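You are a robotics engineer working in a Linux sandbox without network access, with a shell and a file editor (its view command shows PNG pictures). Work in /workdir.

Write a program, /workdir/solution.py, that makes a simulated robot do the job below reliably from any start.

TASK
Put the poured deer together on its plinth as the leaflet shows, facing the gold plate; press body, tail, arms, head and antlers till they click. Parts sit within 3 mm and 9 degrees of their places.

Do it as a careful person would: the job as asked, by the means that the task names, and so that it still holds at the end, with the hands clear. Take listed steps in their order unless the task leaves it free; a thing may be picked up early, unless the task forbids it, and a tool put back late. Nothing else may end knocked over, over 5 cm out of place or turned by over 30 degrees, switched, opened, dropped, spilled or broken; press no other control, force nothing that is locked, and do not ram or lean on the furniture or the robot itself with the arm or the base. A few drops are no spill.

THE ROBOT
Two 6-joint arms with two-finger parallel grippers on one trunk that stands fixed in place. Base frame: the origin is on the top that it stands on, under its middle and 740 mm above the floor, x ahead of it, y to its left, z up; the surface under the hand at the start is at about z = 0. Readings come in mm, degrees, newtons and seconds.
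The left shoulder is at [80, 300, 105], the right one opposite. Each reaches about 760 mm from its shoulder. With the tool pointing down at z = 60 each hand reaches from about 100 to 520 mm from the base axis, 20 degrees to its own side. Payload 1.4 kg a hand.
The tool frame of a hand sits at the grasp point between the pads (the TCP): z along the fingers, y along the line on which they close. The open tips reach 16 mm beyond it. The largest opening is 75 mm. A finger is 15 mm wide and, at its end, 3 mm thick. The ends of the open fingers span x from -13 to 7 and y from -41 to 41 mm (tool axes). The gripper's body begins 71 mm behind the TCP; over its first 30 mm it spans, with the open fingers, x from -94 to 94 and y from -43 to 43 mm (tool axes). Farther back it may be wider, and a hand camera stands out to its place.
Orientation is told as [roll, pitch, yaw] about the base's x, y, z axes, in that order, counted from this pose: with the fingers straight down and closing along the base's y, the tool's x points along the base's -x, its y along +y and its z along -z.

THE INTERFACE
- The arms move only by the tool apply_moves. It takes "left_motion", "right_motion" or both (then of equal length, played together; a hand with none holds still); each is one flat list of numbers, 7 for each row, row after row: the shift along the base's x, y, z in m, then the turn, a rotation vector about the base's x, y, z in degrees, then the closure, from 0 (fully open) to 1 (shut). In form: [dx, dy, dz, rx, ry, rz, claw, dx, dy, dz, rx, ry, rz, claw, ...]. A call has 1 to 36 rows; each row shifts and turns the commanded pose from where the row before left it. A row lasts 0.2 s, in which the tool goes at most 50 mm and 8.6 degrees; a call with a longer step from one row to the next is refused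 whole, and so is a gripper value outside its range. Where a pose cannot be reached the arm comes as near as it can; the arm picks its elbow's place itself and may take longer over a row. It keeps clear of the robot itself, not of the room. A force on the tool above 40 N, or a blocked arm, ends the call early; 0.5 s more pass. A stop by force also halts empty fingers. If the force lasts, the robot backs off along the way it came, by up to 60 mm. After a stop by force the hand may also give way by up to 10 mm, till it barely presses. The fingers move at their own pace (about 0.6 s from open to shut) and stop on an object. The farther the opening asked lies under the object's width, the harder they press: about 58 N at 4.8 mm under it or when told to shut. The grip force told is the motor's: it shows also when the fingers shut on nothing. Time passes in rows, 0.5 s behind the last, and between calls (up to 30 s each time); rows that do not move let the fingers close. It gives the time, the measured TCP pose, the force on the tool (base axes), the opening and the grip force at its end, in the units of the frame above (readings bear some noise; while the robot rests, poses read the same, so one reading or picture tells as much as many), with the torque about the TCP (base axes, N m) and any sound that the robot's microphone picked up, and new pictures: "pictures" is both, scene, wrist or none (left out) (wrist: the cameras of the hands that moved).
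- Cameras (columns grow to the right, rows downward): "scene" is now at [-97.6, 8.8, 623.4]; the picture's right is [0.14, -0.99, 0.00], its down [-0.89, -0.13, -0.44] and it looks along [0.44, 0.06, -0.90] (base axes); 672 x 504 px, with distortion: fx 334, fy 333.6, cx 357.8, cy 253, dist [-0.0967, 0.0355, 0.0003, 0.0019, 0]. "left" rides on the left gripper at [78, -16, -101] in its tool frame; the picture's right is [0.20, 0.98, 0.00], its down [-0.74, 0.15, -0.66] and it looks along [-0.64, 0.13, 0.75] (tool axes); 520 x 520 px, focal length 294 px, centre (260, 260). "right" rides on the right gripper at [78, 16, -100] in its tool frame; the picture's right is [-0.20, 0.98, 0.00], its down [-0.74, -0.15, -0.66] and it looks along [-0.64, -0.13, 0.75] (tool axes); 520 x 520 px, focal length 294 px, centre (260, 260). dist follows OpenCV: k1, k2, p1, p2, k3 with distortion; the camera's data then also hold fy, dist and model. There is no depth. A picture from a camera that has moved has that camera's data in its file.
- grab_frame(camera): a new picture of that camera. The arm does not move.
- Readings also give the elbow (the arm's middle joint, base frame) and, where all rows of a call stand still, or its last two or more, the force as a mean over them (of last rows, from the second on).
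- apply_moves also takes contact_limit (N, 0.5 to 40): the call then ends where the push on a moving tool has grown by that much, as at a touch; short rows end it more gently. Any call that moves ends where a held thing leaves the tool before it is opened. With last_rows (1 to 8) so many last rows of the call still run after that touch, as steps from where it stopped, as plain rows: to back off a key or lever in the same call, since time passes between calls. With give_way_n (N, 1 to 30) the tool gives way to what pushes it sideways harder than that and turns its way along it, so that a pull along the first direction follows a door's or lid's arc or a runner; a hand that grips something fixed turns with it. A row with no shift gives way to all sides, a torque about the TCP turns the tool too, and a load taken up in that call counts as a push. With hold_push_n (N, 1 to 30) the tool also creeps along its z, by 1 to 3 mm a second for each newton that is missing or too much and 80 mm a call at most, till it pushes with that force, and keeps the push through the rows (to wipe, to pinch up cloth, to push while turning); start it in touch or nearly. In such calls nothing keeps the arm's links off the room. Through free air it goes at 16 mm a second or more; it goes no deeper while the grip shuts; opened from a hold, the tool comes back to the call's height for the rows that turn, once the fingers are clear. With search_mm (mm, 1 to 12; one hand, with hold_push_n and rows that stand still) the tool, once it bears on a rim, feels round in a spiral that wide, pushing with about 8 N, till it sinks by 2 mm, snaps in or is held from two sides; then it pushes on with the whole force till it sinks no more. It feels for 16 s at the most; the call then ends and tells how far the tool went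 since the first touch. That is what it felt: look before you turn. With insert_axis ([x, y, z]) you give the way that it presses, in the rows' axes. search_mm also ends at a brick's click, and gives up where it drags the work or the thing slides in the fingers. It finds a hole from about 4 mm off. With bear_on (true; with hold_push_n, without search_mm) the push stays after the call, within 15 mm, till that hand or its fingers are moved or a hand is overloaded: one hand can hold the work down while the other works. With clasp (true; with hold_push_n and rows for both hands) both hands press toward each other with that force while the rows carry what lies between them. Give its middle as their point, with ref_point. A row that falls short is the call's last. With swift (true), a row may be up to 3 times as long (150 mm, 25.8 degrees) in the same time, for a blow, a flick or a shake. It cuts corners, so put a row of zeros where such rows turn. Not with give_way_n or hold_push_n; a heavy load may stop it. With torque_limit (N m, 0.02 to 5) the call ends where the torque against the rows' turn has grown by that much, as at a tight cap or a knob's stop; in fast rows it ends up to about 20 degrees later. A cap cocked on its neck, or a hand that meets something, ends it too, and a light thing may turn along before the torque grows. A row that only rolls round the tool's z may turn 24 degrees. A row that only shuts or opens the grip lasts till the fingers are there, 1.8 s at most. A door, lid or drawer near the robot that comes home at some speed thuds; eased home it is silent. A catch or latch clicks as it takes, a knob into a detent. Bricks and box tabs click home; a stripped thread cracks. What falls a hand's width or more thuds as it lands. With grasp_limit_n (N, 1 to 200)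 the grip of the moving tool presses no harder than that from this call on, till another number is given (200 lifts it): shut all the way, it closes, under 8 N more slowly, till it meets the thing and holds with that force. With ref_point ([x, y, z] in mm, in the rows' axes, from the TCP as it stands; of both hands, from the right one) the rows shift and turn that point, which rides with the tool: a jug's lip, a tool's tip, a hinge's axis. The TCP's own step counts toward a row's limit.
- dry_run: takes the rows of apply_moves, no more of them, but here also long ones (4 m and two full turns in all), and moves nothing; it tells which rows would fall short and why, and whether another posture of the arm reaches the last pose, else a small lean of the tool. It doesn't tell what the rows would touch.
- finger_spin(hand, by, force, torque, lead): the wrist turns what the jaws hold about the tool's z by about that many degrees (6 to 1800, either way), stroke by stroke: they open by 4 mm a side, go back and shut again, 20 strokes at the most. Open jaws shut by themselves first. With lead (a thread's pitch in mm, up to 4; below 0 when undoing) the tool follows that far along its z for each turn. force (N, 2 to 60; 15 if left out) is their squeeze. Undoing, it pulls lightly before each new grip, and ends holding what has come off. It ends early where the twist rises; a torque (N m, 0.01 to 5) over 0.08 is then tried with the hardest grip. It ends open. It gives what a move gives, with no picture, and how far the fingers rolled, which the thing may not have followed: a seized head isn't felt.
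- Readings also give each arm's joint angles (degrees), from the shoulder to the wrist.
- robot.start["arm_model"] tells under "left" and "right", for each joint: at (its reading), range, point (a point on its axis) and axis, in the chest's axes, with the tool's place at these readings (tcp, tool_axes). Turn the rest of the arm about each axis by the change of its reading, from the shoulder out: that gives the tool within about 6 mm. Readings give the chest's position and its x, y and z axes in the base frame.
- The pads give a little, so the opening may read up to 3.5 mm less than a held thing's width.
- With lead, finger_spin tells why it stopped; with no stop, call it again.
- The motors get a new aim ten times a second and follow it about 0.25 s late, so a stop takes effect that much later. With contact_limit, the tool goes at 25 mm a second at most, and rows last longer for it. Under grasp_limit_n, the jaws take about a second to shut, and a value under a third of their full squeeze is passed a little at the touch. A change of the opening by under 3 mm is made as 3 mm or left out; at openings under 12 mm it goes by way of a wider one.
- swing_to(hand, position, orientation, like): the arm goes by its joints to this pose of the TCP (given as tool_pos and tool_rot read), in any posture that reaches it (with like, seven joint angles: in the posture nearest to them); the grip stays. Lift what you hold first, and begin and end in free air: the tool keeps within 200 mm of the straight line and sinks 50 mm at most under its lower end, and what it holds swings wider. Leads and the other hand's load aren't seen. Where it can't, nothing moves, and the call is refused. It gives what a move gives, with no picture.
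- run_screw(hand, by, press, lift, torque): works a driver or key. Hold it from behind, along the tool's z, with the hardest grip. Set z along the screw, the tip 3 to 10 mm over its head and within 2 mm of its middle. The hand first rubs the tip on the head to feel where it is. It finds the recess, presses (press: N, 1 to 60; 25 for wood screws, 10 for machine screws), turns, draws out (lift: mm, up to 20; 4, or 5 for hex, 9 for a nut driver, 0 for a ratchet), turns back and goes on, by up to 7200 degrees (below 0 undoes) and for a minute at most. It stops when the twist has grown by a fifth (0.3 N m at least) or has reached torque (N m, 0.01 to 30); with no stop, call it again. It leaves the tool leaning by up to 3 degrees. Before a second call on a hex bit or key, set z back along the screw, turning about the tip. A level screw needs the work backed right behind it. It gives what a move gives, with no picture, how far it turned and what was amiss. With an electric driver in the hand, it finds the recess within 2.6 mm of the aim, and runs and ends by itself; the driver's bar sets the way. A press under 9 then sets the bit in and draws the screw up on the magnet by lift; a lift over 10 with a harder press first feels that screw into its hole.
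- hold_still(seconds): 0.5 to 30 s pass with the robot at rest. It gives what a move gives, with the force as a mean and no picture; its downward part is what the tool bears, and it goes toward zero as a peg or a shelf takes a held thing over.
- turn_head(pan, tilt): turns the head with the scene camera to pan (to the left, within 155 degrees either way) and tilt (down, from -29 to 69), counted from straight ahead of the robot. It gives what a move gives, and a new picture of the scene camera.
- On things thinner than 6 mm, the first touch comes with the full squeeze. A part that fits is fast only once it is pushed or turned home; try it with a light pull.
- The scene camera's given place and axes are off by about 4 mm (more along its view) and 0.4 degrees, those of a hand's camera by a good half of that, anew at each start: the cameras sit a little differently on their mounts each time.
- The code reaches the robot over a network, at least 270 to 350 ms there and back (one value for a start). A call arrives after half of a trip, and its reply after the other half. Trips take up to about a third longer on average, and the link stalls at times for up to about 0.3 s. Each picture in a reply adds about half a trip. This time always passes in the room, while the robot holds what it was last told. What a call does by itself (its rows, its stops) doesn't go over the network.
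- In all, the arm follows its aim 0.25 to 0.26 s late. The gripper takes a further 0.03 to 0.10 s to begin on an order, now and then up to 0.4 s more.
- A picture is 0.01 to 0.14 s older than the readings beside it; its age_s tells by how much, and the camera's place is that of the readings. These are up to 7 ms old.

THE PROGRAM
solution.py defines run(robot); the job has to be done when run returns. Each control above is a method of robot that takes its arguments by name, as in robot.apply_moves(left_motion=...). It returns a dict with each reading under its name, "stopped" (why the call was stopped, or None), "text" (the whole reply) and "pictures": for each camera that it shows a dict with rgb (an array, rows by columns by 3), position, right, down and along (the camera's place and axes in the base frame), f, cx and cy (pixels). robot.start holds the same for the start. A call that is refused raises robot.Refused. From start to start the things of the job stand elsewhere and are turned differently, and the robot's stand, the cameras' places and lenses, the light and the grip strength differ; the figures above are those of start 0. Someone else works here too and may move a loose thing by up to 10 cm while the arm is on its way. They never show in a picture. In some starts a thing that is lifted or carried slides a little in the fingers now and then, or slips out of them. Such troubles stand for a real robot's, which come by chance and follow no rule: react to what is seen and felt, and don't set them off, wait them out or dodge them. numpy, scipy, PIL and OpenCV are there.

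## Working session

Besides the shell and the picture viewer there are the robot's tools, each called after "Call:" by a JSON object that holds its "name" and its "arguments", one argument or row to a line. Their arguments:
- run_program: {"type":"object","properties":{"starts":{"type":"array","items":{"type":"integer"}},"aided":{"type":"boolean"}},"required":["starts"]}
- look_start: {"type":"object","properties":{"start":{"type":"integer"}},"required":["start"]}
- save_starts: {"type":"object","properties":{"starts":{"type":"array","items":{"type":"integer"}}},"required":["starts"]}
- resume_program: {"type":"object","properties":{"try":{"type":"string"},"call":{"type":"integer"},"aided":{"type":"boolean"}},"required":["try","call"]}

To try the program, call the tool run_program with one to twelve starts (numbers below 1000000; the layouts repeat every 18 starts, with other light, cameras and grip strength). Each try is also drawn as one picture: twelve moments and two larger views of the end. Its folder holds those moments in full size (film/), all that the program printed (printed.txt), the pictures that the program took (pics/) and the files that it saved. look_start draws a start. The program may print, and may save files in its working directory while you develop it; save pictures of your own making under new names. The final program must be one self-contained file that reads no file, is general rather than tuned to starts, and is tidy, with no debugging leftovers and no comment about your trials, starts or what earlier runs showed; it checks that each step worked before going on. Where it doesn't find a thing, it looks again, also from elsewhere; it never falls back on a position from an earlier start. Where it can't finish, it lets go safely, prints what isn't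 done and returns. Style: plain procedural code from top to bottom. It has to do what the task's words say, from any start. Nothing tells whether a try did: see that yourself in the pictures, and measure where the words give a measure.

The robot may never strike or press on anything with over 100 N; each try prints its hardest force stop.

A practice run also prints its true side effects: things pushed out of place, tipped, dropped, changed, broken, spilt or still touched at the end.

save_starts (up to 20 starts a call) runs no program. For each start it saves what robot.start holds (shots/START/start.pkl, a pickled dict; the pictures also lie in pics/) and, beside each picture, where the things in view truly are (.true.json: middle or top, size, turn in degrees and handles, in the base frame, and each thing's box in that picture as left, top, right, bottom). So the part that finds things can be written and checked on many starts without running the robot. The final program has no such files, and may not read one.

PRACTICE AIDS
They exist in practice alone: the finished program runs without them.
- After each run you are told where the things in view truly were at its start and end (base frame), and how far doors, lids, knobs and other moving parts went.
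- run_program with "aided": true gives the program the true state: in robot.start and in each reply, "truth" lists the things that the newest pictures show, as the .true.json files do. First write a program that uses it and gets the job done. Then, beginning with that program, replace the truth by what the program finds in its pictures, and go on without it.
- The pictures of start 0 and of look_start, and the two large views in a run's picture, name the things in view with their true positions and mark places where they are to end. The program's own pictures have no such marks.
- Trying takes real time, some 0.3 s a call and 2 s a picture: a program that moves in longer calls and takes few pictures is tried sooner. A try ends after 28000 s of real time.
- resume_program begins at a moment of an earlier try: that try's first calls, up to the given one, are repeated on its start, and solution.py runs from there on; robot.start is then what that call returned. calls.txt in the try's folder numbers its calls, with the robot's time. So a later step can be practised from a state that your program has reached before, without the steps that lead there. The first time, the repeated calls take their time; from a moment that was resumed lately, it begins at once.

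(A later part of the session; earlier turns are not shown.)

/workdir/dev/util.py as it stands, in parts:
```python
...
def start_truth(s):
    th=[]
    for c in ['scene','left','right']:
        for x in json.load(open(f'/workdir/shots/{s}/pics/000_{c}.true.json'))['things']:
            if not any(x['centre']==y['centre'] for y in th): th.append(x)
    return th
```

```bash
cd /workdir && cat dev/base.py dev/util.py dev/shapes.py dev/lib0.py dev/mv0.py
```

```text
import pickle,sys,json,time,glob,os
for f in ['10_geometry','15_kinematics','30_vision','40_belief']: exec(open(f'/workdir/src/{f}.py').read())
exec(open('/workdir/dev/shapes.py').read())
exec(open('/workdir/dev/util.py').read())
np.set_printoptions(precision=2, suppress=True, linewidth=180)
def tiles(ims,cols,out='/workdir/view/a.png'):
    ims=list(ims)
    while len(ims)%cols: ims.append(ims[0]*0)
    cv2.imwrite(out,np.vstack([np.hstack(ims[i:i+cols]) for i in range(0,len(ims),cols)]))
def crop_overlay(view,rgb,things,centre_cam,half_mm,size=390,label='',gamma=1):
    uv=project(view,np.array(centre_cam)); half=int(min(250,half_mm*view['focal'][0]/centre_cam[2]))
    x,y=np.clip(np.round(uv).astype(int),-100,700); sc=size/(2*half)
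    if gamma!=1: rgb=(255*(rgb/255.)**gamma).astype(np.uint8)
    im=cv2.copyMakeBorder(rgb[:,:,::-1],400,400,400,400,0)[y-half+400:y+half+400,x-half+400:x+half+400]
    im=cv2.resize(im,(size,size),interpolation=cv2.INTER_CUBIC)
    l=outlines(view,things,2) if things else None
    if l is not None:
        for p in l['pixel']: cv2.circle(im,tuple(np.round((p-[x-half,y-half]+0.5)*sc-0.5).astype(int).tolist()),1 if sc>1.5 else 0,(0,255,255),-1)
    if view['dist'] is None: im=im[::-1,::-1].copy()
    cv2.putText(im,label,(5,15),0,0.5,(255,255,0),1)
    return im
def truth_poses(T):
    """poses of upright things from a truth list"""
    out={}
    def cen(t,off=(0,0),z=0,dyaw=0): return standing(*t['centre'][:2],z,t['yaw']+dyaw)@frame((-off[0],-off[1],0))
    rack=[t for t in T if 'rack' in t['name']]
    for t in T:
        n=t['name']
        if 'plinth' in n: out['plinth']=cen(t)
        elif 'leg' in n: out['leg2' if 'leg1' in out else 'leg1']=cen(t)
        elif 'collar' in n: out['collar']=cen(t,(0,-4.7))
        elif 'body' in n: out['body']=cen(t,(0,5))
        elif 'head' in n: out['head']=cen(t,(0,-4.3))
        elif 'rack' in n: out['rack']=cen(t)
    return out
def start_truth(s):
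    th=[]
    for c in ['scene','left','right']:
        for x in json.load(open(f'/workdir/shots/{s}/pics/000_{c}.true.json'))['things']:
            if not any(x['centre']==y['centre'] for y in th): th.append(x)
    return th
# parametric shapes for measuring
P0=dict(
 plinth=dict(R=53,h=14,c=1.5,px=17,pr=3,top=64,gy=-38,ga=17,gb=7,pc=1.0,pz=2.0),
 leg=dict(r0=14.5,z1=3,r1=15.5,z2=20,r2=14.8,r3=13,hr=3.6,h=36),
 body=dict(a0=31,b0=21,z1=8,a1=35,b1=24,z2=18,a2=36,b2=25,z3=34,a3=35,b3=24,h=50,a4=32,b4=22,nr=8,nh=62,ka=6,kb=3.5,top=73,kc=1.2,kz=3,sx=24,sa=3,sb=5.5,ty=30,ta=9,tb=6,tz0=15,tz1=28,tsy=30,tsa=5.5,tsb=3,by=-23,bz=22,ba=13,bb=3,bc=11),
 head=dict(a0=20,b0=14,z1=6,a1=27,b1=19,z2=15,a2=31,b2=21.5,z3=25,a3=32,b3=22,z4=37,a4=29,b4=20,h=46,a5=23,b5=15,sx=14,sa=3,sb=5.5,ex=38,ez=34,ea=9,eb=4,ec=6,et=20,my=-21,mz=16,ma=11,mb=9,mc=8,ny=-28,nz=19,na=4,nb=2.5,nc=3,yx=12,yy=-19.5,yz=29,ya=2.5,yb=1.5,yc=3),
 collar=dict(R=15.5,h=12,r=8.8,by=-20,bz=5.5,br=5.3),
 tail=dict(a=9,b=8,c=11,z=11,y=0),
 antler=dict(r=7,h=8,r2=4.5,h2=10, x1=3,z1=25,a1=4,c1=18,t1=10, x2=11,z2=24,a2=4,c2=11,t2=55, x3=-2,z3=34,a3=3.8,c3=9.5,t3=-35),
 arm=dict(dx=6,da=13,db=10,dc=10,dz=0,lx=20,lz=-14,la=8,lb=8.5,lc=21,lt=-10),
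 rack=dict(a=105,b=35,h=6,pa=9,pb=7.5,ph=44,sp=42,y0=0,y1=0,y2=0,y3=0,y4=0,sa=5.5,sb=3),
)
PEG=block((0,2.5,5),(-6.5,2.5,5),(-9,1.5,4))
def shape_parts(n,p):
    g=type('o',(),p)
    if n=='plinth':
        return [('black',loft((0,g.R),(g.h-g.c,g.R),(g.h,g.R-g.c),n=96))]+[('steel',loft((g.h,g.pr),(g.top-g.pz,g.pr),(g.top,g.pr-g.pc),at=(s*g.px,0),n=16)) for s in (-1,1)],[('gold',oblong(g.h+0.5,g.ga,g.gb,(0,g.gy)))]
    if n=='leg': return [('purple',loft((0,g.r0),(g.z1,g.r1),(g.z2,g.r2),(g.h,g.r3)))],[('hole',ring(g.h,g.hr,n=16))]
    if n=='body':
        return [('teal',loft((0,g.a0,g.b0),(g.z1,g.a1,g.b1),(g.z2,g.a2,g.b2),(g.z3,g.a3,g.b3),(g.h,g.a4,g.b4))),('teal',loft((g.h,g.nr),(g.nh,g.nr),n=24)),
          ('teal',block((g.nh,g.ka,g.kb),(g.top-g.kz,g.ka,g.kb),(g.top,g.ka-g.kc,g.kb-g.kc))),('teal',block((g.tz0,g.ta,g.tb),(g.tz1,g.ta,g.tb),at=(0,g.ty))),(None,egg((0,g.by,g.bz),(g.ba,g.bb,g.bc)))],\
          [('hole',oblong(g.h,g.sa,g.sb,(s*g.sx,0))) for s in (-1,1)]+[('hole',oblong(g.tz1,g.tsa,g.tsb,(0,g.tsy)))]
    if n=='head':
        return [('pink',loft((0,g.a0,g.b0),(g.z1,g.a1,g.b1),(g.z2,g.a2,g.b2),(g.z3,g.a3,g.b3),(g.z4,g.a4,g.b4),(g.h,g.a5,g.b5)))]+[('pink',egg((s*g.ex,0,g.ez),(g.ea,g.eb,g.ec),(0,-s*g.et,0))) for s in (-1,1)]+\
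          [('white',egg((0,g.my,g.mz),(g.ma,g.mb,g.mc))),('hole',egg((0,g.ny,g.nz),(g.na,g.nb,g.nc)))]+[('hole',egg((s*g.yx,g.yy,g.yz),(g.ya,g.yb,g.yc))) for s in (-1,1)],[('hole',oblong(g.h,g.sa,g.sb,(s*g.sx,0))) for s in (-1,1)]
    if n=='collar': return [('red',loft((0,g.R),(g.h,g.R))),('gold',egg((0,g.by,g.bz),(g.br,)*3))],[]
    if n=='tail': return [('white',egg((0,g.y,g.z),(g.a,g.b,g.c))),(None,PEG@turn((0,0,90)).T)],[]
    if n in('blue','gold'):
        return [(n,loft((0,g.r),(g.h,g.r),(g.h2,g.r2),n=24))]+[(n,egg((p[f'x{i}'],0,p[f'z{i}']),(p[f'a{i}'],p[f'a{i}'],p[f'c{i}']),(0,p[f't{i}'],0))) for i in (1,2,3)]+[(n,PEG)],[]
    if n in('green','orange'):
        return [(n,egg((g.dx,0,g.dz),(g.da,g.db,g.dc),lowest=0)),(n,egg((g.lx,0,g.lz),(g.la,g.lb,g.lc),(0,g.lt,0))),(n,PEG)],[]
    if n=='rack':
        return [('wood',block((0,g.a,g.b),(g.h,g.a,g.b)))]+[('wood',block((g.h,g.pa,g.pb),(g.ph,g.pa,g.pb),at=((i-2)*g.sp,p[f'y{i}']))) for i in range(5)],[('hole',oblong(g.ph,g.sa,g.sb,((i-2)*g.sp,p[f'y{i}']))) for i in (0,3)]
KEY={'blue':'antler','gold':'antler','green':'arm','orange':'arm'}
def draw(view,rgb,things,sc=1):
    im=cv2.resize(rgb[:,:,::-1],None,fx=sc,fy=sc,interpolation=cv2.INTER_CUBIC)
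    l=outlines(view,things,2)
    if l is not None:
        for p in l['pixel']: cv2.circle(im,tuple(np.round((p+0.5)*sc-0.5).astype(int).tolist()),1 if sc>2 else 0,(0,255,255),-1)
    return im
import numpy as np, cv2, pickle, time
from scipy.spatial.transform import Rotation as Rot
np.set_printoptions(precision=2, suppress=True, linewidth=160)
DOWN = np.diag([-1.0, 1.0, -1.0])
CAM_T = {'left': np.array([78., -16, -101]), 'right': np.array([78., 16, -100])}
def unit(v): 
    v=np.asarray(v,float); return v/np.linalg.norm(v)
def rot(v): return Rot.from_rotvec(np.asarray(v,float), degrees=True).as_matrix()
def rvec(R): return Rot.from_matrix(R).as_rotvec(degrees=True)
def rpy2R(rpy): return Rot.from_euler('xyz', rpy, degrees=True).as_matrix() @ DOWN
def R2rpy(R): return Rot.from_matrix(R @ DOWN).as_euler('xyz', degrees=True)
def pose(r, h): return np.array(r[h+'_tool_pos'],float), rpy2R(r[h+'_tool_rot'])
def fk(model, q):
    R=np.eye(3); t=np.zeros(3); J=[]
    for i in (0,1,3,4,5,6):
        a=np.array(model['axis'][i]); a=a/np.linalg.norm(a); p=np.array(model['point'][i])
        J.append((R@p+t, R@a))
        Ri=rot(a*(q[i]-model['at'][i]))
        t=R@(p-Ri@p)+t; R=R@Ri
    A=np.array(model['tool_axes'])
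    return R@np.array(model['tcp'])+t+[0,0,105], R@A.T, [(p+[0,0,105],a) for p,a in J]
def ik(model, p, R, q0=None):
    q=np.array(model['at'] if q0 is None else q0,float); idx=[0,1,3,4,5,6]
    lo,hi=np.array(model['range']).T
    for it in range(60):
        pp,RR,J=fk(model,q)
        e=np.r_[p-pp, np.radians(rvec(R@RR.T))*200]
        if np.linalg.norm(e)<0.05: break
        M=np.array([np.r_[np.cross(a,pp-c),a*200] for c,a in J]).T
        dq=np.degrees(np.linalg.solve(M.T@M+np.eye(6)*100,M.T@e))
        dq*=min(1,25/np.abs(dq).max())
        q[idx]+=dq; q=np.clip(q,lo,hi)
    return q, np.linalg.norm(e)
def cam_axes(h):
    s=1 if h=='left' else -1
    C=np.array([[0.20*s,0.98,0],[-0.74,0.15*s,-0.66],[-0.64,0.13*s,0.75]]).T
    u,_,v=np.linalg.svd(C); return u@v
S={'cmd':{}, 'claw':{'left':0.,'right':0.}, 'r':None, 'log':[]}
def init(robot):
    S['r']=robot.start; S['model']=robot.start.get('arm_model') or pickle.load(open('/workdir/shots/0/start.pkl','rb'))['arm_model']
    for h in ('left','right'): S['cmd'][h]=pose(robot.start,h)
def show(r,h,tag=''):
    print(tag,'t',r['time_s'],'pos',r[h+'_tool_pos'],'rot',r[h+'_tool_rot'],'F',r[h+'_force'],'w',r[h+'_grip_width'],'stop',r['stopped'])
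def reach(h,p,R):
    q,e=ik(S['model'][h],np.asarray(p,float),R)
    lo,hi=np.array(S['model'][h]['range']).T
    m=np.minimum(q-lo,hi-q)[[0,1,3,4,5,6]]
    return e<0.5 and m.min()>2 and q[3]>22
def go(robot,h,p,R,claw=None,step=35,ang=8,rest=2,**kw):
    p0,R0=S['cmd'][h]
    if claw is not None: S['claw'][h]=claw
    d=np.asarray(p,float)-p0; w=rvec(R@R0.T)
    n=int(max(1,np.ceil(np.linalg.norm(d)/step),np.ceil(np.linalg.norm(w)/ang)))
    rows=[[*(d/n/1000),*(w/n),S['claw'][h]]]*n+[[0]*6+[S['claw'][h]]]*rest
    while rows:
        k=kw if len(rows)<=36 else {}
        r=robot.apply_moves(**{h+'_motion':[float(x) for row in rows[:36] for x in row]},**k); rows=rows[36:]
    S['cmd'][h]=(np.asarray(p,float),R); S['r']=r
    pm,Rm=pose(r,h)
    if r['stopped'] or np.linalg.norm(pm-p)>12:
        print('OFF',p,pm,r['stopped'], r['text'][:0]); S['cmd'][h]=(pm,Rm)
    return r
def toolR(az,tilt): return rot([0,0,az])@rot([0,-tilt,0])@DOWN
def keep(r,tag):
    S['log'].append((tag,{k:v for k,v in r.items() if k!='text'}))
def dump(name='log.pkl'): pickle.dump(S['log'],open(name,'wb'))
```

```bash
cd /workdir && cat dev/fit2.py dev/ba.py dev/carve.py dev/carve2.py dev/e4.py dev/k1.py; python -c "
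import pickle
P,objs,views=pickle.load(open('dev/fit2.pkl','rb'))
for k,v in P.items(): print(k,{a:round(float(b),2) for a,b in v.items()})
"
```

```text
__name__='x'; exec(open('/workdir/dev/fit1.py').read()); exec(open('/workdir/dev/ba.py').read())
masks={}
for h in ('left','right'):
    st=np.array([r['pictures'][h]['rgb'].max(2) for t,r in L[1:] if t[0]==h]); m=(np.percentile(st,75,axis=0)<125).astype(np.uint8)
    masks[h]=cv2.dilate(m,np.ones((9,9),np.uint8))
views=[]
for i,(tag,r) in enumerate(L):
    if i==0 or i>86: continue
    v=make_view(r['pictures'][tag[0]]); v.update(pose0=v['pose'].copy(),mask=masks[tag[0]],i=i,h=tag[0],q=r[tag[0]+'_joint angles'],tag=tag); views.append(v)
sig=lambda n:np.array([.4,.4,.02,.02,.02,.5]) if n not in('green','orange','tail','gold','blue') else np.array([2,2,2,8,8,8]) if n in ('green','orange') else np.array([1,1,.2,2 if n=='tail' else .3,2 if n=='tail' else .3,.5])
objs=[[n,T,T.copy(),sig(n)] for n,T in objs]
sh={n:make_shape(*shape_parts(n,P[KEY.get(n,n)])) for n,*_ in objs}
for v in views:
    B=inverse(v['pose']); j=np.argmin([np.linalg.norm(o[1][:2,3]-v['tag'][2][:2])+(50 if o[0]=='rack' else 0) for o in objs])
    js=[j] if j not in (6,7,8) else [6,7,8,9]
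    q=coarse(v,[(sh[objs[j][0]],B@objs[j][1]) for j in js]); print(v['i'],round(q,2),end='; ')
print()
fixed={('plinth','R'),('plinth','top'),('leg','h'),('body','top'),('head','h'),('collar','h'),('rack','a'),('rack','ph'),('arm','dz')}
for reach,fs in ((12,()),(8,()),(6,P),(4,P),(3,P),(2,P)):
    sd=ba(views,objs,P,reach,fs,fixed=fixed,iters=4)
for k in P: print(k,{q:round(float(x),2) for q,x in P[k].items()})
for o in objs: print(o[0],difference(o[1],o[2]))
pickle.dump((P,objs,[{k:x for k,x in v.items() if k not in('rgb','mask')} for v in views]),open('dev/fit2.pkl','wb'))
sh={n:make_shape(*shape_parts(n,P[KEY.get(n,n)])) for n,*_ in objs}
ims=[]
for v in views:
    if v['i'] in (8,31,33,42,44,59,72,76,64,65,77,82):
        B=inverse(v['pose']); ims.append(crop_overlay(v,L[v['i']][1]['pictures'][v['h']]['rgb'],[(sh[o[0]],B@o[1]) for o in objs],apply(B,v['tag'][2]),55 if v['i']<50 else 33,label=str(v['i'])))
tiles(ims,4)
import scipy.sparse as sp, scipy.sparse.linalg as spl
def corners(n,p):
    a,b=shape_parts(n,p); return np.vstack([c for _,c in a+b])
def ba(views,objs,P,reach,free_shape,iters=3,cam_sig=(4,4,4,3,3,3),fixed=(),shape_sig=1.5,maxd=330,extra=None):
    """views: dict with pose, pose0, mask; objs: [name,T,T0,sig6]"""
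    for it in range(iters):
        names={o[0] for o in objs}
        sh={n:make_shape(*shape_parts(n,P[KEY.get(n,n)])) for n in names}
        keys=[(k,q) for k in sorted({KEY.get(n,n) for n in names}) if k in free_shape for q in P[k] if (k,q) not in fixed]
        nv,no=len(views),len(objs); N=6*nv+6*no+len(keys)
        dV={}
        for n in names:
            k=KEY.get(n,n)
            if k in free_shape:
                qs=[q for kk,q in keys if kk==k]
                dV[n]=(np.array([6*nv+6*no+keys.index((k,q)) for q in qs]),np.array([(corners(n,{**P[k],q:P[k][q]+0.01})-sh[n]['corners'])/0.01 for q in qs]))
        H=np.zeros((N,N)); g=np.zeros(N); stats={}
        for vi,v in enumerate(views):
            B=inverse(v['pose']); use=v.get('use',range(no)); use=list(use)
            l=outlines(v,[(sh[objs[j][0]],B@objs[j][1]) for j in use],2.0)
            if l is None: continue
            d,w=find_edges(v,l,reach)
            px=np.round(l['pixel']).astype(int)
            if v.get('mask') is not None: w=w*(v['mask'][px[:,1],px[:,0]]==0)
            w=w*(l['point'][:,2]<maxd)
            c=max(0.6,reach/4); w0=w; w=w/(1+(d/c)**2)/0.5**2/4
            X=l['point']; f=v['focal'][0]; n=l['normal']
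            G=np.c_[n*f/X[:,2:],-(n*X[:,:2]).sum(1)*f/X[:,2]**2]@v['pose'][:3,:3].T
            W=apply(v['pose'],X)
            for jj in set(l['thing']):
                m=l['thing']==jj; j=use[jj]; nme,T=objs[j][:2]
                J=[-G[m],-np.radians(np.cross(W[m]-v['pose'][:3,3],G[m])),G[m],np.radians(np.cross(W[m]-T[:3,3],G[m]))]
                idx=np.r_[6*vi:6*vi+6,6*nv+6*j:6*nv+6*j+6]
                if nme in dV:
                    ii,D=dV[nme]; s=l['share'][m][None,:,None]
                    dp=D[:,l['a'][m]]*(1-s)+D[:,l['b'][m]]*s
                    J.append(np.einsum('knd,nd->nk',dp,G[m]@T[:3,:3])); idx=np.r_[idx,ii]
                J=np.hstack(J); H[np.ix_(idx,idx)]+=J.T@(J*w[m,None]); g[idx]+=J.T@(w[m]*d[m])
                stats.setdefault(nme,[]).append(d[m][w0[m]>0.5])
            v['res']=np.median(np.abs(d[w0>0.5])) if (w0>0.5).any() else 9; v['n']=int((w0>0.5).sum())
        pr=np.concatenate([np.array(v.get('sig',cam_sig)) for v in views]+[o[3] for o in objs]+[np.array([shape_sig*(4 if q[0]=='t' and q[1:].isdigit() or q in('et','lt') else 1) for k,q in keys])])
        e=np.concatenate([difference(v['pose0'],v['pose']) for v in views]+[difference(o[2],o[1]) for o in objs]+[np.array([(P0[k][q]-P[k][q])*0.5 for k,q in keys])])
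        H+=np.diag(1/pr**2); g+=e/pr**2
        x=np.linalg.solve(H,g)
        for i,v in enumerate(views): v['pose']=nudged(v['pose'],x[6*i:6*i+6])
        for j,o in enumerate(objs): o[1]=nudged(o[1],x[6*nv+6*j:6*nv+6*j+6])
        for (k,q),dx in zip(keys,x[6*nv+6*no:]): P[k][q]+=dx
    print(reach,{k:(len(np.concatenate(s)),round(float(np.median(np.abs(np.concatenate(s)))),2)) for k,s in stats.items() if len(np.concatenate(s))})
    sd=np.sqrt(np.diag(np.linalg.inv(H)))[6*nv+6*no:]
    return dict(zip(keys,sd))
def coarse(v,things,radius=45):
    l=outlines(v,things)
    if l is None: return 0
    s,q=best_shift(v,l,radius); c=l['pixel'].mean(0)
    a,b=pixel_ray(v,c+s),pixel_ray(v,c)
    v['pose']=nudged(v['pose'],np.r_[0,0,0,np.degrees(np.cross(a,b))]); return q
exec(open('/workdir/dev/base.py').read())
P,_,_=pickle.load(open('dev/fit2.pkl','rb'))
SHAPES={n:make_shape(*shape_parts(n.rstrip('12'),P[n.rstrip('12')])) for n in ('plinth','leg1','leg2','collar','body','head','rack')}
FINGERS={s:make_shape([(None,block((-70,30,8),at=(-20,s*8)).tolist().__class__ and np.vstack([oblong(-70,45,8,(-35,s*8)),oblong(16,9,2,(-3,s*2))]))]) for s in (-1,1)}
L=pickle.load(open('runs/006_start2/log.pkl','rb'))
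start_belief(L[0][1])
for n,T in truth_poses(start_truth(2)).items(): place_thing(n,None,T,(.5,.5,.01,.01,.01,.6))
out=[]
for rep in range(2):
  for tag,r in L:
    views={h:make_view(r['pictures'][h]) for h in HANDS}
    for h in HANDS: hands[h]['read']=views[h]['pose']@inverse(hands[h]['mount']); hands[h]['width']=r[h+'_grip_width']
    t=time.time(); met=take_in(views,list(things))
    if rep==0 and len(out)<6: print(tag,round(time.time()-t,2),{k:(round(a,2),b) for k,(a,b) in met.items()})
    out.append((tag,{h:(pose_of((h,'camera')),hands[h]['mount'],hands[h]['width']) for h in HANDS}))
for h in HANDS: print(belief['mean'][hands[h]['slot']],'\n',np.sqrt(np.diag(belief['cov']))[hands[h]['slot']],'\n',hands[h]['mount'])
pickle.dump(out[len(L):],open('dev/carve.pkl','wb'))
ims=[]
for i in (5,6,7,13,15,16,17,18,19,24,25,34):
    tag,r=L[i]; 
    if len(tag)<2: continue
    h=tag[0]; o=other(h); c=out[len(L)+i][1]; v=make_view(r['pictures'][o])
    T=inverse(c[o][0])@c[h][0]@inverse(c[h][1])
    ims.append(crop_overlay(v,r['pictures'][o]['rgb'],[(FINGERS[s],T@frame((0,s*c[h][2]/2,0))) for s in (-1,1)],apply(T,(-20,0,-35)),90,label=str(tag),gamma=0.6))
tiles(ims,4)
exec(open('/workdir/dev/base.py').read())
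L=pickle.load(open('runs/006_start2/log.pkl','rb')); out=pickle.load(open('dev/carve.pkl','rb'))
xs,ys,zs=np.arange(-110,30,1.),np.arange(-10,45,1.),np.arange(-85,24,1.)
G=np.stack(np.meshgrid(xs,ys,zs,indexing='ij'),-1).reshape(-1,3)
ims=[];res={}
for h in HANDS:
  for s in (1,-1):
    votes=np.zeros(len(G))
    for (tag,r),(_,c) in zip(L,out):
        if tag[0]!=h: continue
        for o in HANDS:
            v=make_view(r['pictures'][o]); T=inverse(c[o][0])@c[h][0]@inverse(c[h][1])
            X=apply(T,G*(1,s,1)+(0,s*c[h][2]/2,0)); px=np.round(project(v,X)).astype(int)
            ok=(px>=0).all(1)&(px<520).all(1)&(X[:,2]>20)
            g=cv2.GaussianBlur(v['rgb'].mean(2),(0,0),0.7)
            votes[ok]+=(g[px[ok,1],px[ok,0]]>0.68)*(0.3 if o==h else 1)
    V=(votes<1.9).reshape(len(xs),len(ys),len(zs)); res[h,s]=V
    print(h,s)
    for z in (18,16,14,12,10,6,0,-10,-20,-30,-40,-50,-56,-62):
        m=V[:,:,np.argmin(abs(zs-z))]
        if m.any():
            print('  z',z,'x',xs[m.any(1)][[0,-1]],'y',ys[m.any(0)][[0,-1]],' y-range at x:',{int(x):ys[m[np.argmin(abs(xs-x))]][[0,-1]].astype(int).tolist() for x in (5,0,-10,-20,-40,-70) if m[np.argmin(abs(xs-x))].any()}) if (h,s) in (('left',1),('left',-1)) or z>-11 else 0
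    a=np.hstack([V.sum(1).T*8,V.sum(0).T*3]); ims.append(cv2.resize(np.clip(a+60*(a>0),0,255).astype(np.uint8),None,fx=4,fy=4,interpolation=0))
tiles(ims,2)
def run(robot):
    init(robot); keep(robot.start,'start')
    def snap(tag):
        a=robot.grab_frame(camera='left'); b=robot.grab_frame(camera='right')
        r=dict(S['r']); r['pictures']={**a['pictures'],**b['pictures']}; keep(r,tag)
    def go2(h,p,R,**k):
        r=go(robot,h,p,R,**k)
        if np.linalg.norm(pose(r,h)[0]-p)>8: print([l for l in r['text'].split('\n') if len(l)>70])
    for h,o,s in (('left','right',1),('right','left',-1)):
        for p,az,tilt in (([300,200,150],-30,15),([260,100,140],-80,10),([330,60,140],-120,20),([300,150,150],0,25)):
            go2(h,np.array(p)*[1,s,1],toolR(s*az,tilt)); snap(('cal',))
        go2(h,[300,s*200,150],toolR(-s*30,15))
        go2(o,[300,-s*200,200],toolR(s*45,40))
        go2(o,[300,-s*70,240],toolR(s*85,40))
        for az,tilt,claw,y,z in ((-90,10,0,70,130),(-135,10,0,70,130),(-135,10,1,70,130),(-90,10,1,70,130),(-45,10,0.5,50,130),(0,10,0,30,130),(0,10,1,30,130),(45,5,0,50,130),(60,0,0.7,60,120),(0,0,0,60,120),(-90,60,0,20,150),(-90,75,0,0,150),(-90,75,1,0,150),(-45,60,0.3,0,150),(-20,60,0,0,150)):
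            R=toolR(s*az,tilt); p=np.array([300,s*y,z])
            if not reach(h,p,R): print('no',az,tilt); continue
            go2(h,p,R,claw=claw,rest=4); snap((h,az,tilt,claw))
        go2(h,[300,s*200,150],toolR(-s*30,15),claw=0)
        go2(o,[300,-s*200,200],toolR(s*45,40))
    dump()
exec(open('/workdir/dev/base.py').read())
ns={}; exec(open('dev/lib0.py').read(),ns)
DOWN=ns['DOWN']
from scipy.optimize import least_squares
data=[]
for f in ('runs/004_start12/log.pkl','runs/005_start2/log.pkl'):
    for t,r in pickle.load(open(f,'rb')):
        for h in ('left','right'): data.append((h,np.array(r[h+'_joint angles'])[[0,1,3,4,5,6]],*ns['pose'](r,h)))
def fk(k,h,q):
    s=1 if h=='left' else -1
    A=turn((0,0,-s*q[0])); d=lambda a:A@np.array([np.sin(np.radians(a)),0,np.cos(np.radians(a))])
    Wr=A@turn((0,q[1]+q[2]+q[3]-180,0)); R=Wr@turn((s*(q[4]-90),0,0))@turn((0,0,s*q[5]))@DOWN
    p=np.array([60,s*300,105])+A@[k[0],0,0]+k[1]*d(q[1])+k[2]*d(q[1]+q[2]-k[3])+Wr@[k[4],0,-k[5]]+R@[k[6],k[8],k[7]]
    return p,R
res=lambda k:np.concatenate([fk(k,h,q)[0]-p for h,q,p,R in data])
o=least_squares(res,[20,264,252,13.7,0,74,44,165,0]); print(o.x, np.abs(o.fun).max(), o.fun.std())
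print(max(np.abs(turn_vector(fk(o.x,h,q)[1]@R.T)).max() for h,q,p,R in data))
for s in range(0,18,3):
    m=pickle.load(open(f'shots/{s}/start.pkl','rb'))['arm_model']['right']; P=np.array(m['point']); print(P[0],P[1],np.linalg.norm(P[3]-P[1]),np.linalg.norm(P[4]-P[3]),m['range'])
plinth {'R': 53.0, 'h': 13.58, 'c': 2.13, 'px': 17.09, 'pr': 3.0, 'top': 64.0, 'gy': -40.56, 'ga': 15.96, 'gb': 5.43, 'pc': 1.61, 'pz': 1.81}
leg {'r0': 13.87, 'z1': 2.1, 'r1': 15.47, 'z2': 21.25, 'r2': 14.78, 'r3': 13.05, 'hr': 3.28, 'h': 36.0}
body {'a0': 30.78, 'b0': 21.58, 'z1': 7.06, 'a1': 35.25, 'b1': 24.69, 'z2': 16.17, 'a2': 36.04, 'b2': 25.3, 'z3': 33.37, 'a3': 34.74, 'b3': 24.26, 'h': 49.01, 'a4': 31.98, 'b4': 22.28, 'nr': 9.13, 'nh': 60.54, 'ka': 6.07, 'kb': 3.84, 'top': 73.0, 'kc': 1.7, 'kz': 1.97, 'sx': 24.0, 'sa': 2.63, 'sb': 5.2, 'ty': 29.99, 'ta': 8.86, 'tb': 5.99, 'tz0': 4.69, 'tz1': 15.84, 'tsy': 30.11, 'tsa': 5.08, 'tsb': 2.7, 'by': -23.0, 'bz': 22.0, 'ba': 13.0, 'bb': 3.0, 'bc': 11.0}
head {'a0': 18.16, 'b0': 11.19, 'z1': 4.77, 'a1': 26.2, 'b1': 18.37, 'z2': 13.12, 'a2': 31.28, 'b2': 21.86, 'z3': 27.35, 'a3': 31.95, 'b3': 22.33, 'z4': 40.59, 'a4': 28.2, 'b4': 19.68, 'h': 46.0, 'a5': 23.12, 'b5': 15.98, 'sx': 13.0, 'sa': 2.65, 'sb': 5.13, 'ex': 36.82, 'ez': 34.47, 'ea': 10.86, 'eb': 6.1, 'ec': 5.55, 'et': 26.62, 'my': -20.75, 'mz': 15.74, 'ma': 12.0, 'mb': 9.31, 'mc': 8.73, 'ny': -29.48, 'nz': 18.87, 'na': 3.81, 'nb': 1.68, 'nc': 2.86, 'yx': 13.18, 'yy': -19.99, 'yz': 29.74, 'ya': 2.27, 'yb': 1.3, 'yc': 3.09}
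collar {'R': 15.86, 'h': 12.0, 'r': 8.8, 'by': -19.56, 'bz': 6.23, 'br': 5.22}
tail {'a': 9.14, 'b': 8.14, 'c': 13.08, 'z': 9.5, 'y': -0.33}
antler {'r': 7.06, 'h': 8.02, 'r2': 4.35, 'h2': 11.08, 'x1': 5.16, 'z1': 25.33, 'a1': 4.11, 'c1': 19.36, 't1': 14.13, 'x2': 12.7, 'z2': 23.33, 'a2': 4.06, 'c2': 10.67, 't2': 61.35, 'x3': 1.14, 'z3': 33.9, 'a3': 4.13, 'c3': 8.33, 't3': -34.47}
arm {'dx': 6.3, 'da': 13.14, 'db': 9.85, 'dc': 11.02, 'dz': 0.0, 'lx': 20.62, 'lz': -12.51, 'la': 8.77, 'lb': 9.36, 'lc': 22.32, 'lt': -14.82}
rack {'a': 105.0, 'b': 34.88, 'h': 5.98, 'pa': 9.03, 'pb': 9.11, 'ph': 44.0, 'sp': 42.1, 'y0': -0.23, 'y1': -0.13, 'y2': -0.22, 'y3': -0.28, 'y4': -0.07, 'sa': 5.29, 'sb': 2.79}
```

View /workdir/start0/pics/000_scene.png

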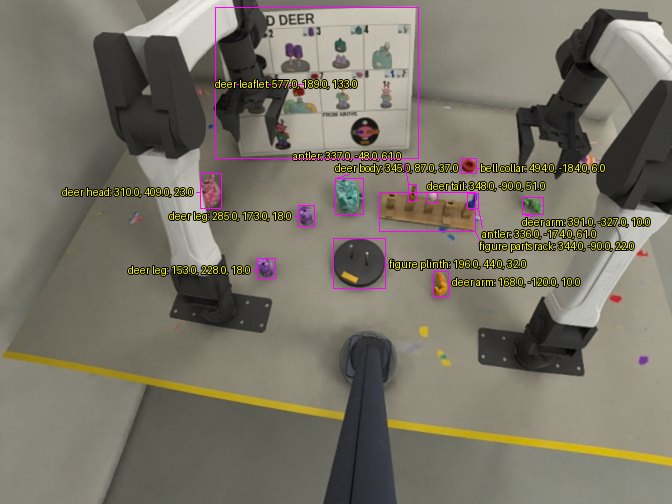

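```bash
cd /workdir && python -c "
import json
for s in range(18):
    exec(open('dev/util.py').read().split('def start_truth')[0].split('def tiles')[0])
    th=[]
    for c in ['scene','left','right']:
        for x in json.load(open(f'/workdir/shots/{s}/pics/000_{c}.true.json'))['things']:
            if not any(x['centre']==y['centre'] for y in th): th.append(x)
    if s==0:
        for t in th: print(t)
    print(s, '; '.join(f\"{t['name'][:14]} {t['centre'][0]},{t['centre'][1]} {t.get('yaw')}\" for t in th))
"
```

```text
Traceback (most recent call last):
  File "<string>", line 4, in <module>
    exec(open('dev/util.py').read().split('def start_truth')[0].split('def tiles')[0])
    ~~~~^^^^^^^^^^^^^^^^^^^^^^^^^^^^^^^^^^^^^^^^^^^^^^^^^^^^^^^^^^^^^^^^^^^^^^^^^^^^^^
  File "<string>", line 1, in <module>
NameError: name 'np' is not defined
```

```bash
cd /workdir && cat > /tmp/l.py <<'E'
exec(open('/workdir/dev/base.py').read())
for s in range(18):
    th=start_truth(s)
    if s==0:
        for t in th: print(t)
    print(s, '; '.join(f"{t['name'].replace('deer ','').replace('figure ','').replace('parts ','').replace('bell ','')} {t['centre'][0]:.0f},{t['centre'][1]:.0f} {t.get('yaw'):.0f}" for t in sorted(th,key=lambda t:t['name'])))
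E
python /tmp/l.py
```

```text
{'name': 'figure plinth', 'centre': [196.0, 44.0, 32.0], 'size': [106.0, 106.0, 64.0], 'yaw': -109.0, 'tilt': 0, 'foot_top_z': [0.0, 64.0], 'box': [333, 238, 385, 288]}
{'name': 'deer leg', 'centre': [153.0, 228.0, 18.0], 'size': [31.0, 31.0, 36.0], 'yaw': 179.0, 'tilt': 0, 'foot_top_z': [0.0, 36.0], 'box': [257, 258, 275, 278]}
{'name': 'deer leg', 'centre': [285.0, 173.0, 18.0], 'size': [31.0, 31.0, 36.0], 'yaw': 28.0, 'tilt': 0, 'foot_top_z': [0.0, 36.0], 'box': [298, 205, 314, 226]}
{'name': 'bell collar', 'centre': [494.0, -184.0, 6.0], 'size': [31.0, 41.0, 12.0], 'yaw': 89.0, 'tilt': 0, 'foot_top_z': [0.0, 12.0], 'box': [461, 158, 476, 173]}
{'name': 'deer body', 'centre': [345.0, 87.0, 37.0], 'size': [72.0, 62.0, 73.0], 'yaw': -157.0, 'tilt': 0, 'foot_top_z': [0.0, 73.0], 'box': [335, 178, 363, 214]}
{'name': 'deer head', 'centre': [310.0, 409.0, 23.0], 'size': [93.0, 52.0, 46.0], 'yaw': -176.0, 'tilt': 0, 'foot_top_z': [0.0, 46.0], 'box': [200, 173, 221, 208]}
{'name': 'deer tail', 'centre': [348.0, -90.0, 51.0], 'size': [18.0, 16.0, 31.0], 'yaw': -91.0, 'tilt': 3, 'foot_top_z': [35.0, 66.0], 'box': [427, 192, 437, 202]}
{'name': 'deer arm', 'centre': [168.0, -120.0, 10.0], 'size': [37.0, 20.0, 44.0], 'yaw': -53.0, 'tilt': 97, 'foot_top_z': [-5.0, 26.0], 'box': [433, 271, 448, 296]}
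{'name': 'antler', 'centre': [337.0, -48.0, 61.0], 'size': [29.0, 14.0, 52.0], 'yaw': 179.0, 'tilt': 0, 'foot_top_z': [35.0, 88.0], 'box': [408, 184, 416, 201]}
{'name': 'deer arm', 'centre': [391.0, -327.0, 10.0], 'size': [37.0, 20.0, 44.0], 'yaw': 111.0, 'tilt': 93, 'foot_top_z': [-2.0, 22.0], 'box': [522, 197, 543, 214]}
{'name': 'antler', 'centre': [336.0, -174.0, 61.0], 'size': [29.0, 14.0, 52.0], 'yaw': -1.0, 'tilt': 0, 'foot_top_z': [35.0, 88.0], 'box': [467, 193, 478, 208]}
{'name': 'deer leaflet', 'centre': [577.0, 189.0, 133.0], 'size': [420.0, 193.0, 265.0], 'yaw': -79.0, 'tilt': 0, 'foot_top_z': [0.0, 265.0], 'box': [215, 7, 418, 158]}
{'name': 'figure parts rack', 'centre': [344.0, -90.0, 22.0], 'size': [210.0, 70.0, 44.0], 'yaw': -91.0, 'tilt': 0, 'foot_top_z': [0.0, 44.0], 'box': [379, 192, 475, 231]}
0 antler 337,-48 179; antler 336,-174 -1; collar 494,-184 89; arm 168,-120 -53; arm 391,-327 111; body 345,87 -157; head 310,409 -176; leaflet 577,189 -79; leg 153,228 179; leg 285,173 28; tail 348,-90 -91; rack 344,-90 -91; plinth 196,44 -109
1 antler 402,-102 -177; antler 408,-227 3; collar 272,-104 -22; arm 251,-257 139; arm 312,-178 -42; body 475,28 -121; head 172,211 -2; leaflet 654,61 -95; leg 156,-31 -61; leg 309,7 111; tail 415,-143 -87; rack 411,-143 -87; plinth 414,221 7
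2 antler 384,-221 171; antler 365,-346 -9; collar 409,-58 -35; arm 216,-110 -93; arm 221,-222 144; body 523,247 31; head 199,87 -84; leaflet 624,-83 -99; leg 286,-54 -26; leg 273,14 -159; tail 389,-264 -99; rack 385,-264 -99; plinth 202,221 -161
3 antler 286,-129 174; antler 272,-254 -6; collar 383,-1 -35; arm 465,-321 153; arm 245,-178 -50; body 510,242 109; head 311,356 159; leaflet 666,-35 -91; leg 489,-57 -172; leg 396,-70 -150; tail 292,-172 -96; rack 289,-171 -96; plinth 180,83 2
4 antler 299,-113 -162; antler 338,-233 18; collar 158,-118 -125; arm 394,-333 -81; arm 425,74 -63; body 128,47 87; head 125,178 -167; leaflet 582,111 -90; leg 205,260 -176; leg 297,230 80; tail 323,-149 -72; rack 319,-150 -72; plinth 297,70 -147
5 antler 221,-88 -159; antler 268,-206 21; collar 171,305 159; arm 282,-68 -69; arm 178,46 17; body 358,401 79; head 328,256 -170; leaflet 609,124 -88; leg 173,225 -47; leg 129,431 48; tail 247,-123 -69; rack 244,-125 -69; plinth 302,137 -95
6 antler 431,-99 -171; antler 450,-224 9; collar 351,-142 58; arm 307,80 -12; arm 468,-341 -77; body 126,112 154; head 465,358 85; leaflet 645,31 -100; leg 305,167 -95; leg 434,150 103; tail 449,-139 -81; rack 445,-140 -81; plinth 225,-42 -116
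7 antler 260,-122 -164; antler 295,-243 16; collar 454,-288 14; arm 298,2 8; arm 299,60 -155; body 403,347 -58; head 406,507 146; leaflet 618,-10 -83; leg 167,116 32; leg 394,91 17; tail 283,-159 -74; rack 279,-160 -74; plinth 236,231 -56
8 antler 310,17 177; antler 304,-109 -3; collar 326,263 120; arm 487,220 134; arm 465,-14 -129; body 470,365 -139; head 223,134 82; leaflet 656,103 -91; leg 293,345 11; tail 319,-25 -93; rack 315,-25 -93; plinth 371,162 173
9 antler 374,-265 156; antler 322,-380 -24; collar 333,-71 121; arm 226,-335 143; arm 318,-149 -44; body 136,30 -9; head 387,101 158; leaflet 624,-101 -91; leg 220,50 -104; leg 341,265 139; tail 367,-308 -114; rack 363,-307 -114; plinth 437,-113 -169
10 antler 319,-171 -153; antler 376,-284 27; collar 227,-96 -111; arm 319,152 -133; arm 228,-257 168; body 138,209 -167; head 448,387 -174; leaflet 576,33 -96; leg 384,314 -72; leg 423,70 2; tail 348,-203 -63; rack 345,-205 -63; plinth 204,52 159
11 antler 455,117 -179; antler 457,-9 1; collar 452,-144 -10; arm 357,409 170; arm 259,109 -94; body 450,448 -75; head 431,311 -157; leaflet 654,279 -92; leg 330,69 105; leg 375,488 -17; tail 467,75 -89; rack 463,75 -89; plinth 210,224 -142
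12 antler 382,-178 169; antler 357,-301 -11; collar 172,-237 86; arm 408,73 78; arm 260,-161 -92; body 221,177 -109; head 414,275 144; leaflet 598,-53 -85; leg 362,-12 74; leg 318,244 -179; tail 385,-221 -101; rack 381,-221 -101; plinth 156,-13 -129
13 antler 377,-104 165; antler 344,-225 -15; collar 221,19 -144; arm 483,-141 19; arm 270,-195 -169; body 156,180 -125; head 248,179 92; leaflet 612,200 -94; leg 317,10 46; leg 336,315 42; tail 377,-147 -105; rack 373,-146 -105; plinth 403,187 -145
14 antler 312,-143 -159; antler 358,-261 21; collar 169,-175 44; arm 194,26 54; arm 405,-177 112; body 352,247 46; head 338,370 60; leaflet 618,88 -88; leg 127,-8 115; leg 325,-11 -63; tail 338,-178 -69; rack 334,-180 -69; plinth 377,95 -167
15 antler 378,-215 -151; antler 439,-325 29; collar 110,-189 -41; arm 481,-401 107; body 276,121 -63; head 178,-4 47; leaflet 645,-117 -93; leg 490,-45 93; leg 292,230 -140; tail 408,-246 -61; rack 405,-248 -61; plinth 349,-62 91
16 antler 268,-133 -169; antler 292,-256 11; collar 429,-28 -48; arm 288,213 149; arm 225,115 -4; body 381,202 -2; head 454,451 99; leaflet 625,50 -97; leg 188,263 22; leg 392,335 98; tail 287,-172 -79; rack 283,-173 -79; plinth 394,94 -90
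17 antler 323,-87 179; antler 320,-213 -1; collar 313,127 -91; arm 229,-82 14; arm 242,67 -151; body 251,268 -44; head 484,442 140; leaflet 645,125 -84; leg 463,8 -48; leg 235,170 -52; tail 333,-129 -91; rack 329,-129 -91; plinth 429,180 -72
```

```bash
cd /workdir && cat runs/004_start12/printed.txt | tail -40; ls runs/004_start12 runs/004_start12/film; ls view
```

```text
<class 'list'>
[{'name': 'figure plinth', 'centre': [156.0, -13.0, 32.0], 'size': [106.0, 106.0, 64.0], 'yaw': -129.0, 'tilt': 0, 'foot_top_z': [0.0, 64.0]}, {'name': 'deer leg', 'centre': [362.0, -12.0, 18.0], 'size': [31.0, 31.0, 36.0], 'yaw': 74.0, 'tilt': 0, 'foot_top_z': [0.0, 36.0]}, {'name': 'deer leg', 'centre': [318.0, 244.0, 18.0], 'size': [31.0, 31.0, 36.0], 'yaw': -179.0, 'tilt': 0, 'foot_top_z': [0.0, 36.0]}, {'name': 'bell collar', 'centre': [172.0, -237.0, 6.0], 'size': [31.0, 41.0, 12.0], 'yaw': 86.0, 'tilt': 0, 'foot_top_z': [0.0, 12.0]}, {'name': 'deer body', 'centre': [221.0, 177.0, 37.0],
OFF [157.55  -0.82 100.  ] [146.2  -8.7  98.9] None 
OFF [165.71  -5.49 100.  ] [146.2  -8.7  98.9] None 
OFF [168.18 -14.55 100.  ] [146.2  -8.7  98.9] None 
OFF [369.77   5.37 100.  ] [352.1 -19.7  98.6] None 
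OFF [ 163.92 -275.84  100.  ] [ 164.9 -242.8  100.3] None 
OFF [ 138.83 -258.75  100.  ] [ 164.9 -242.8  100.3] None 
OFF [ 133.16 -228.92  100.  ] [ 164.9 -242.8  100.3] None 
OFF [ 380.76 -250.99  100.  ] [ 204.8 -243.8  111.5] None 
runs/004_start12:
calls.txt
film
film.png
log.pkl
pics
printed.txt
solution.py

runs/004_start12/film:
00_0s.png
01_17s.png
02_38s.png
03_56s.png
04_75s.png
05_93s.png
06_118s.png
07_142s.png
08_172s.png
09_202s.png
10_239s.png
11_280s.png
a.png
g_antler.png
g_arm.png
g_body.png
g_collar.png
g_head.png
g_leg.png
g_plinth.png
g_tail.png
m0.png
m1.png
m2.png
```

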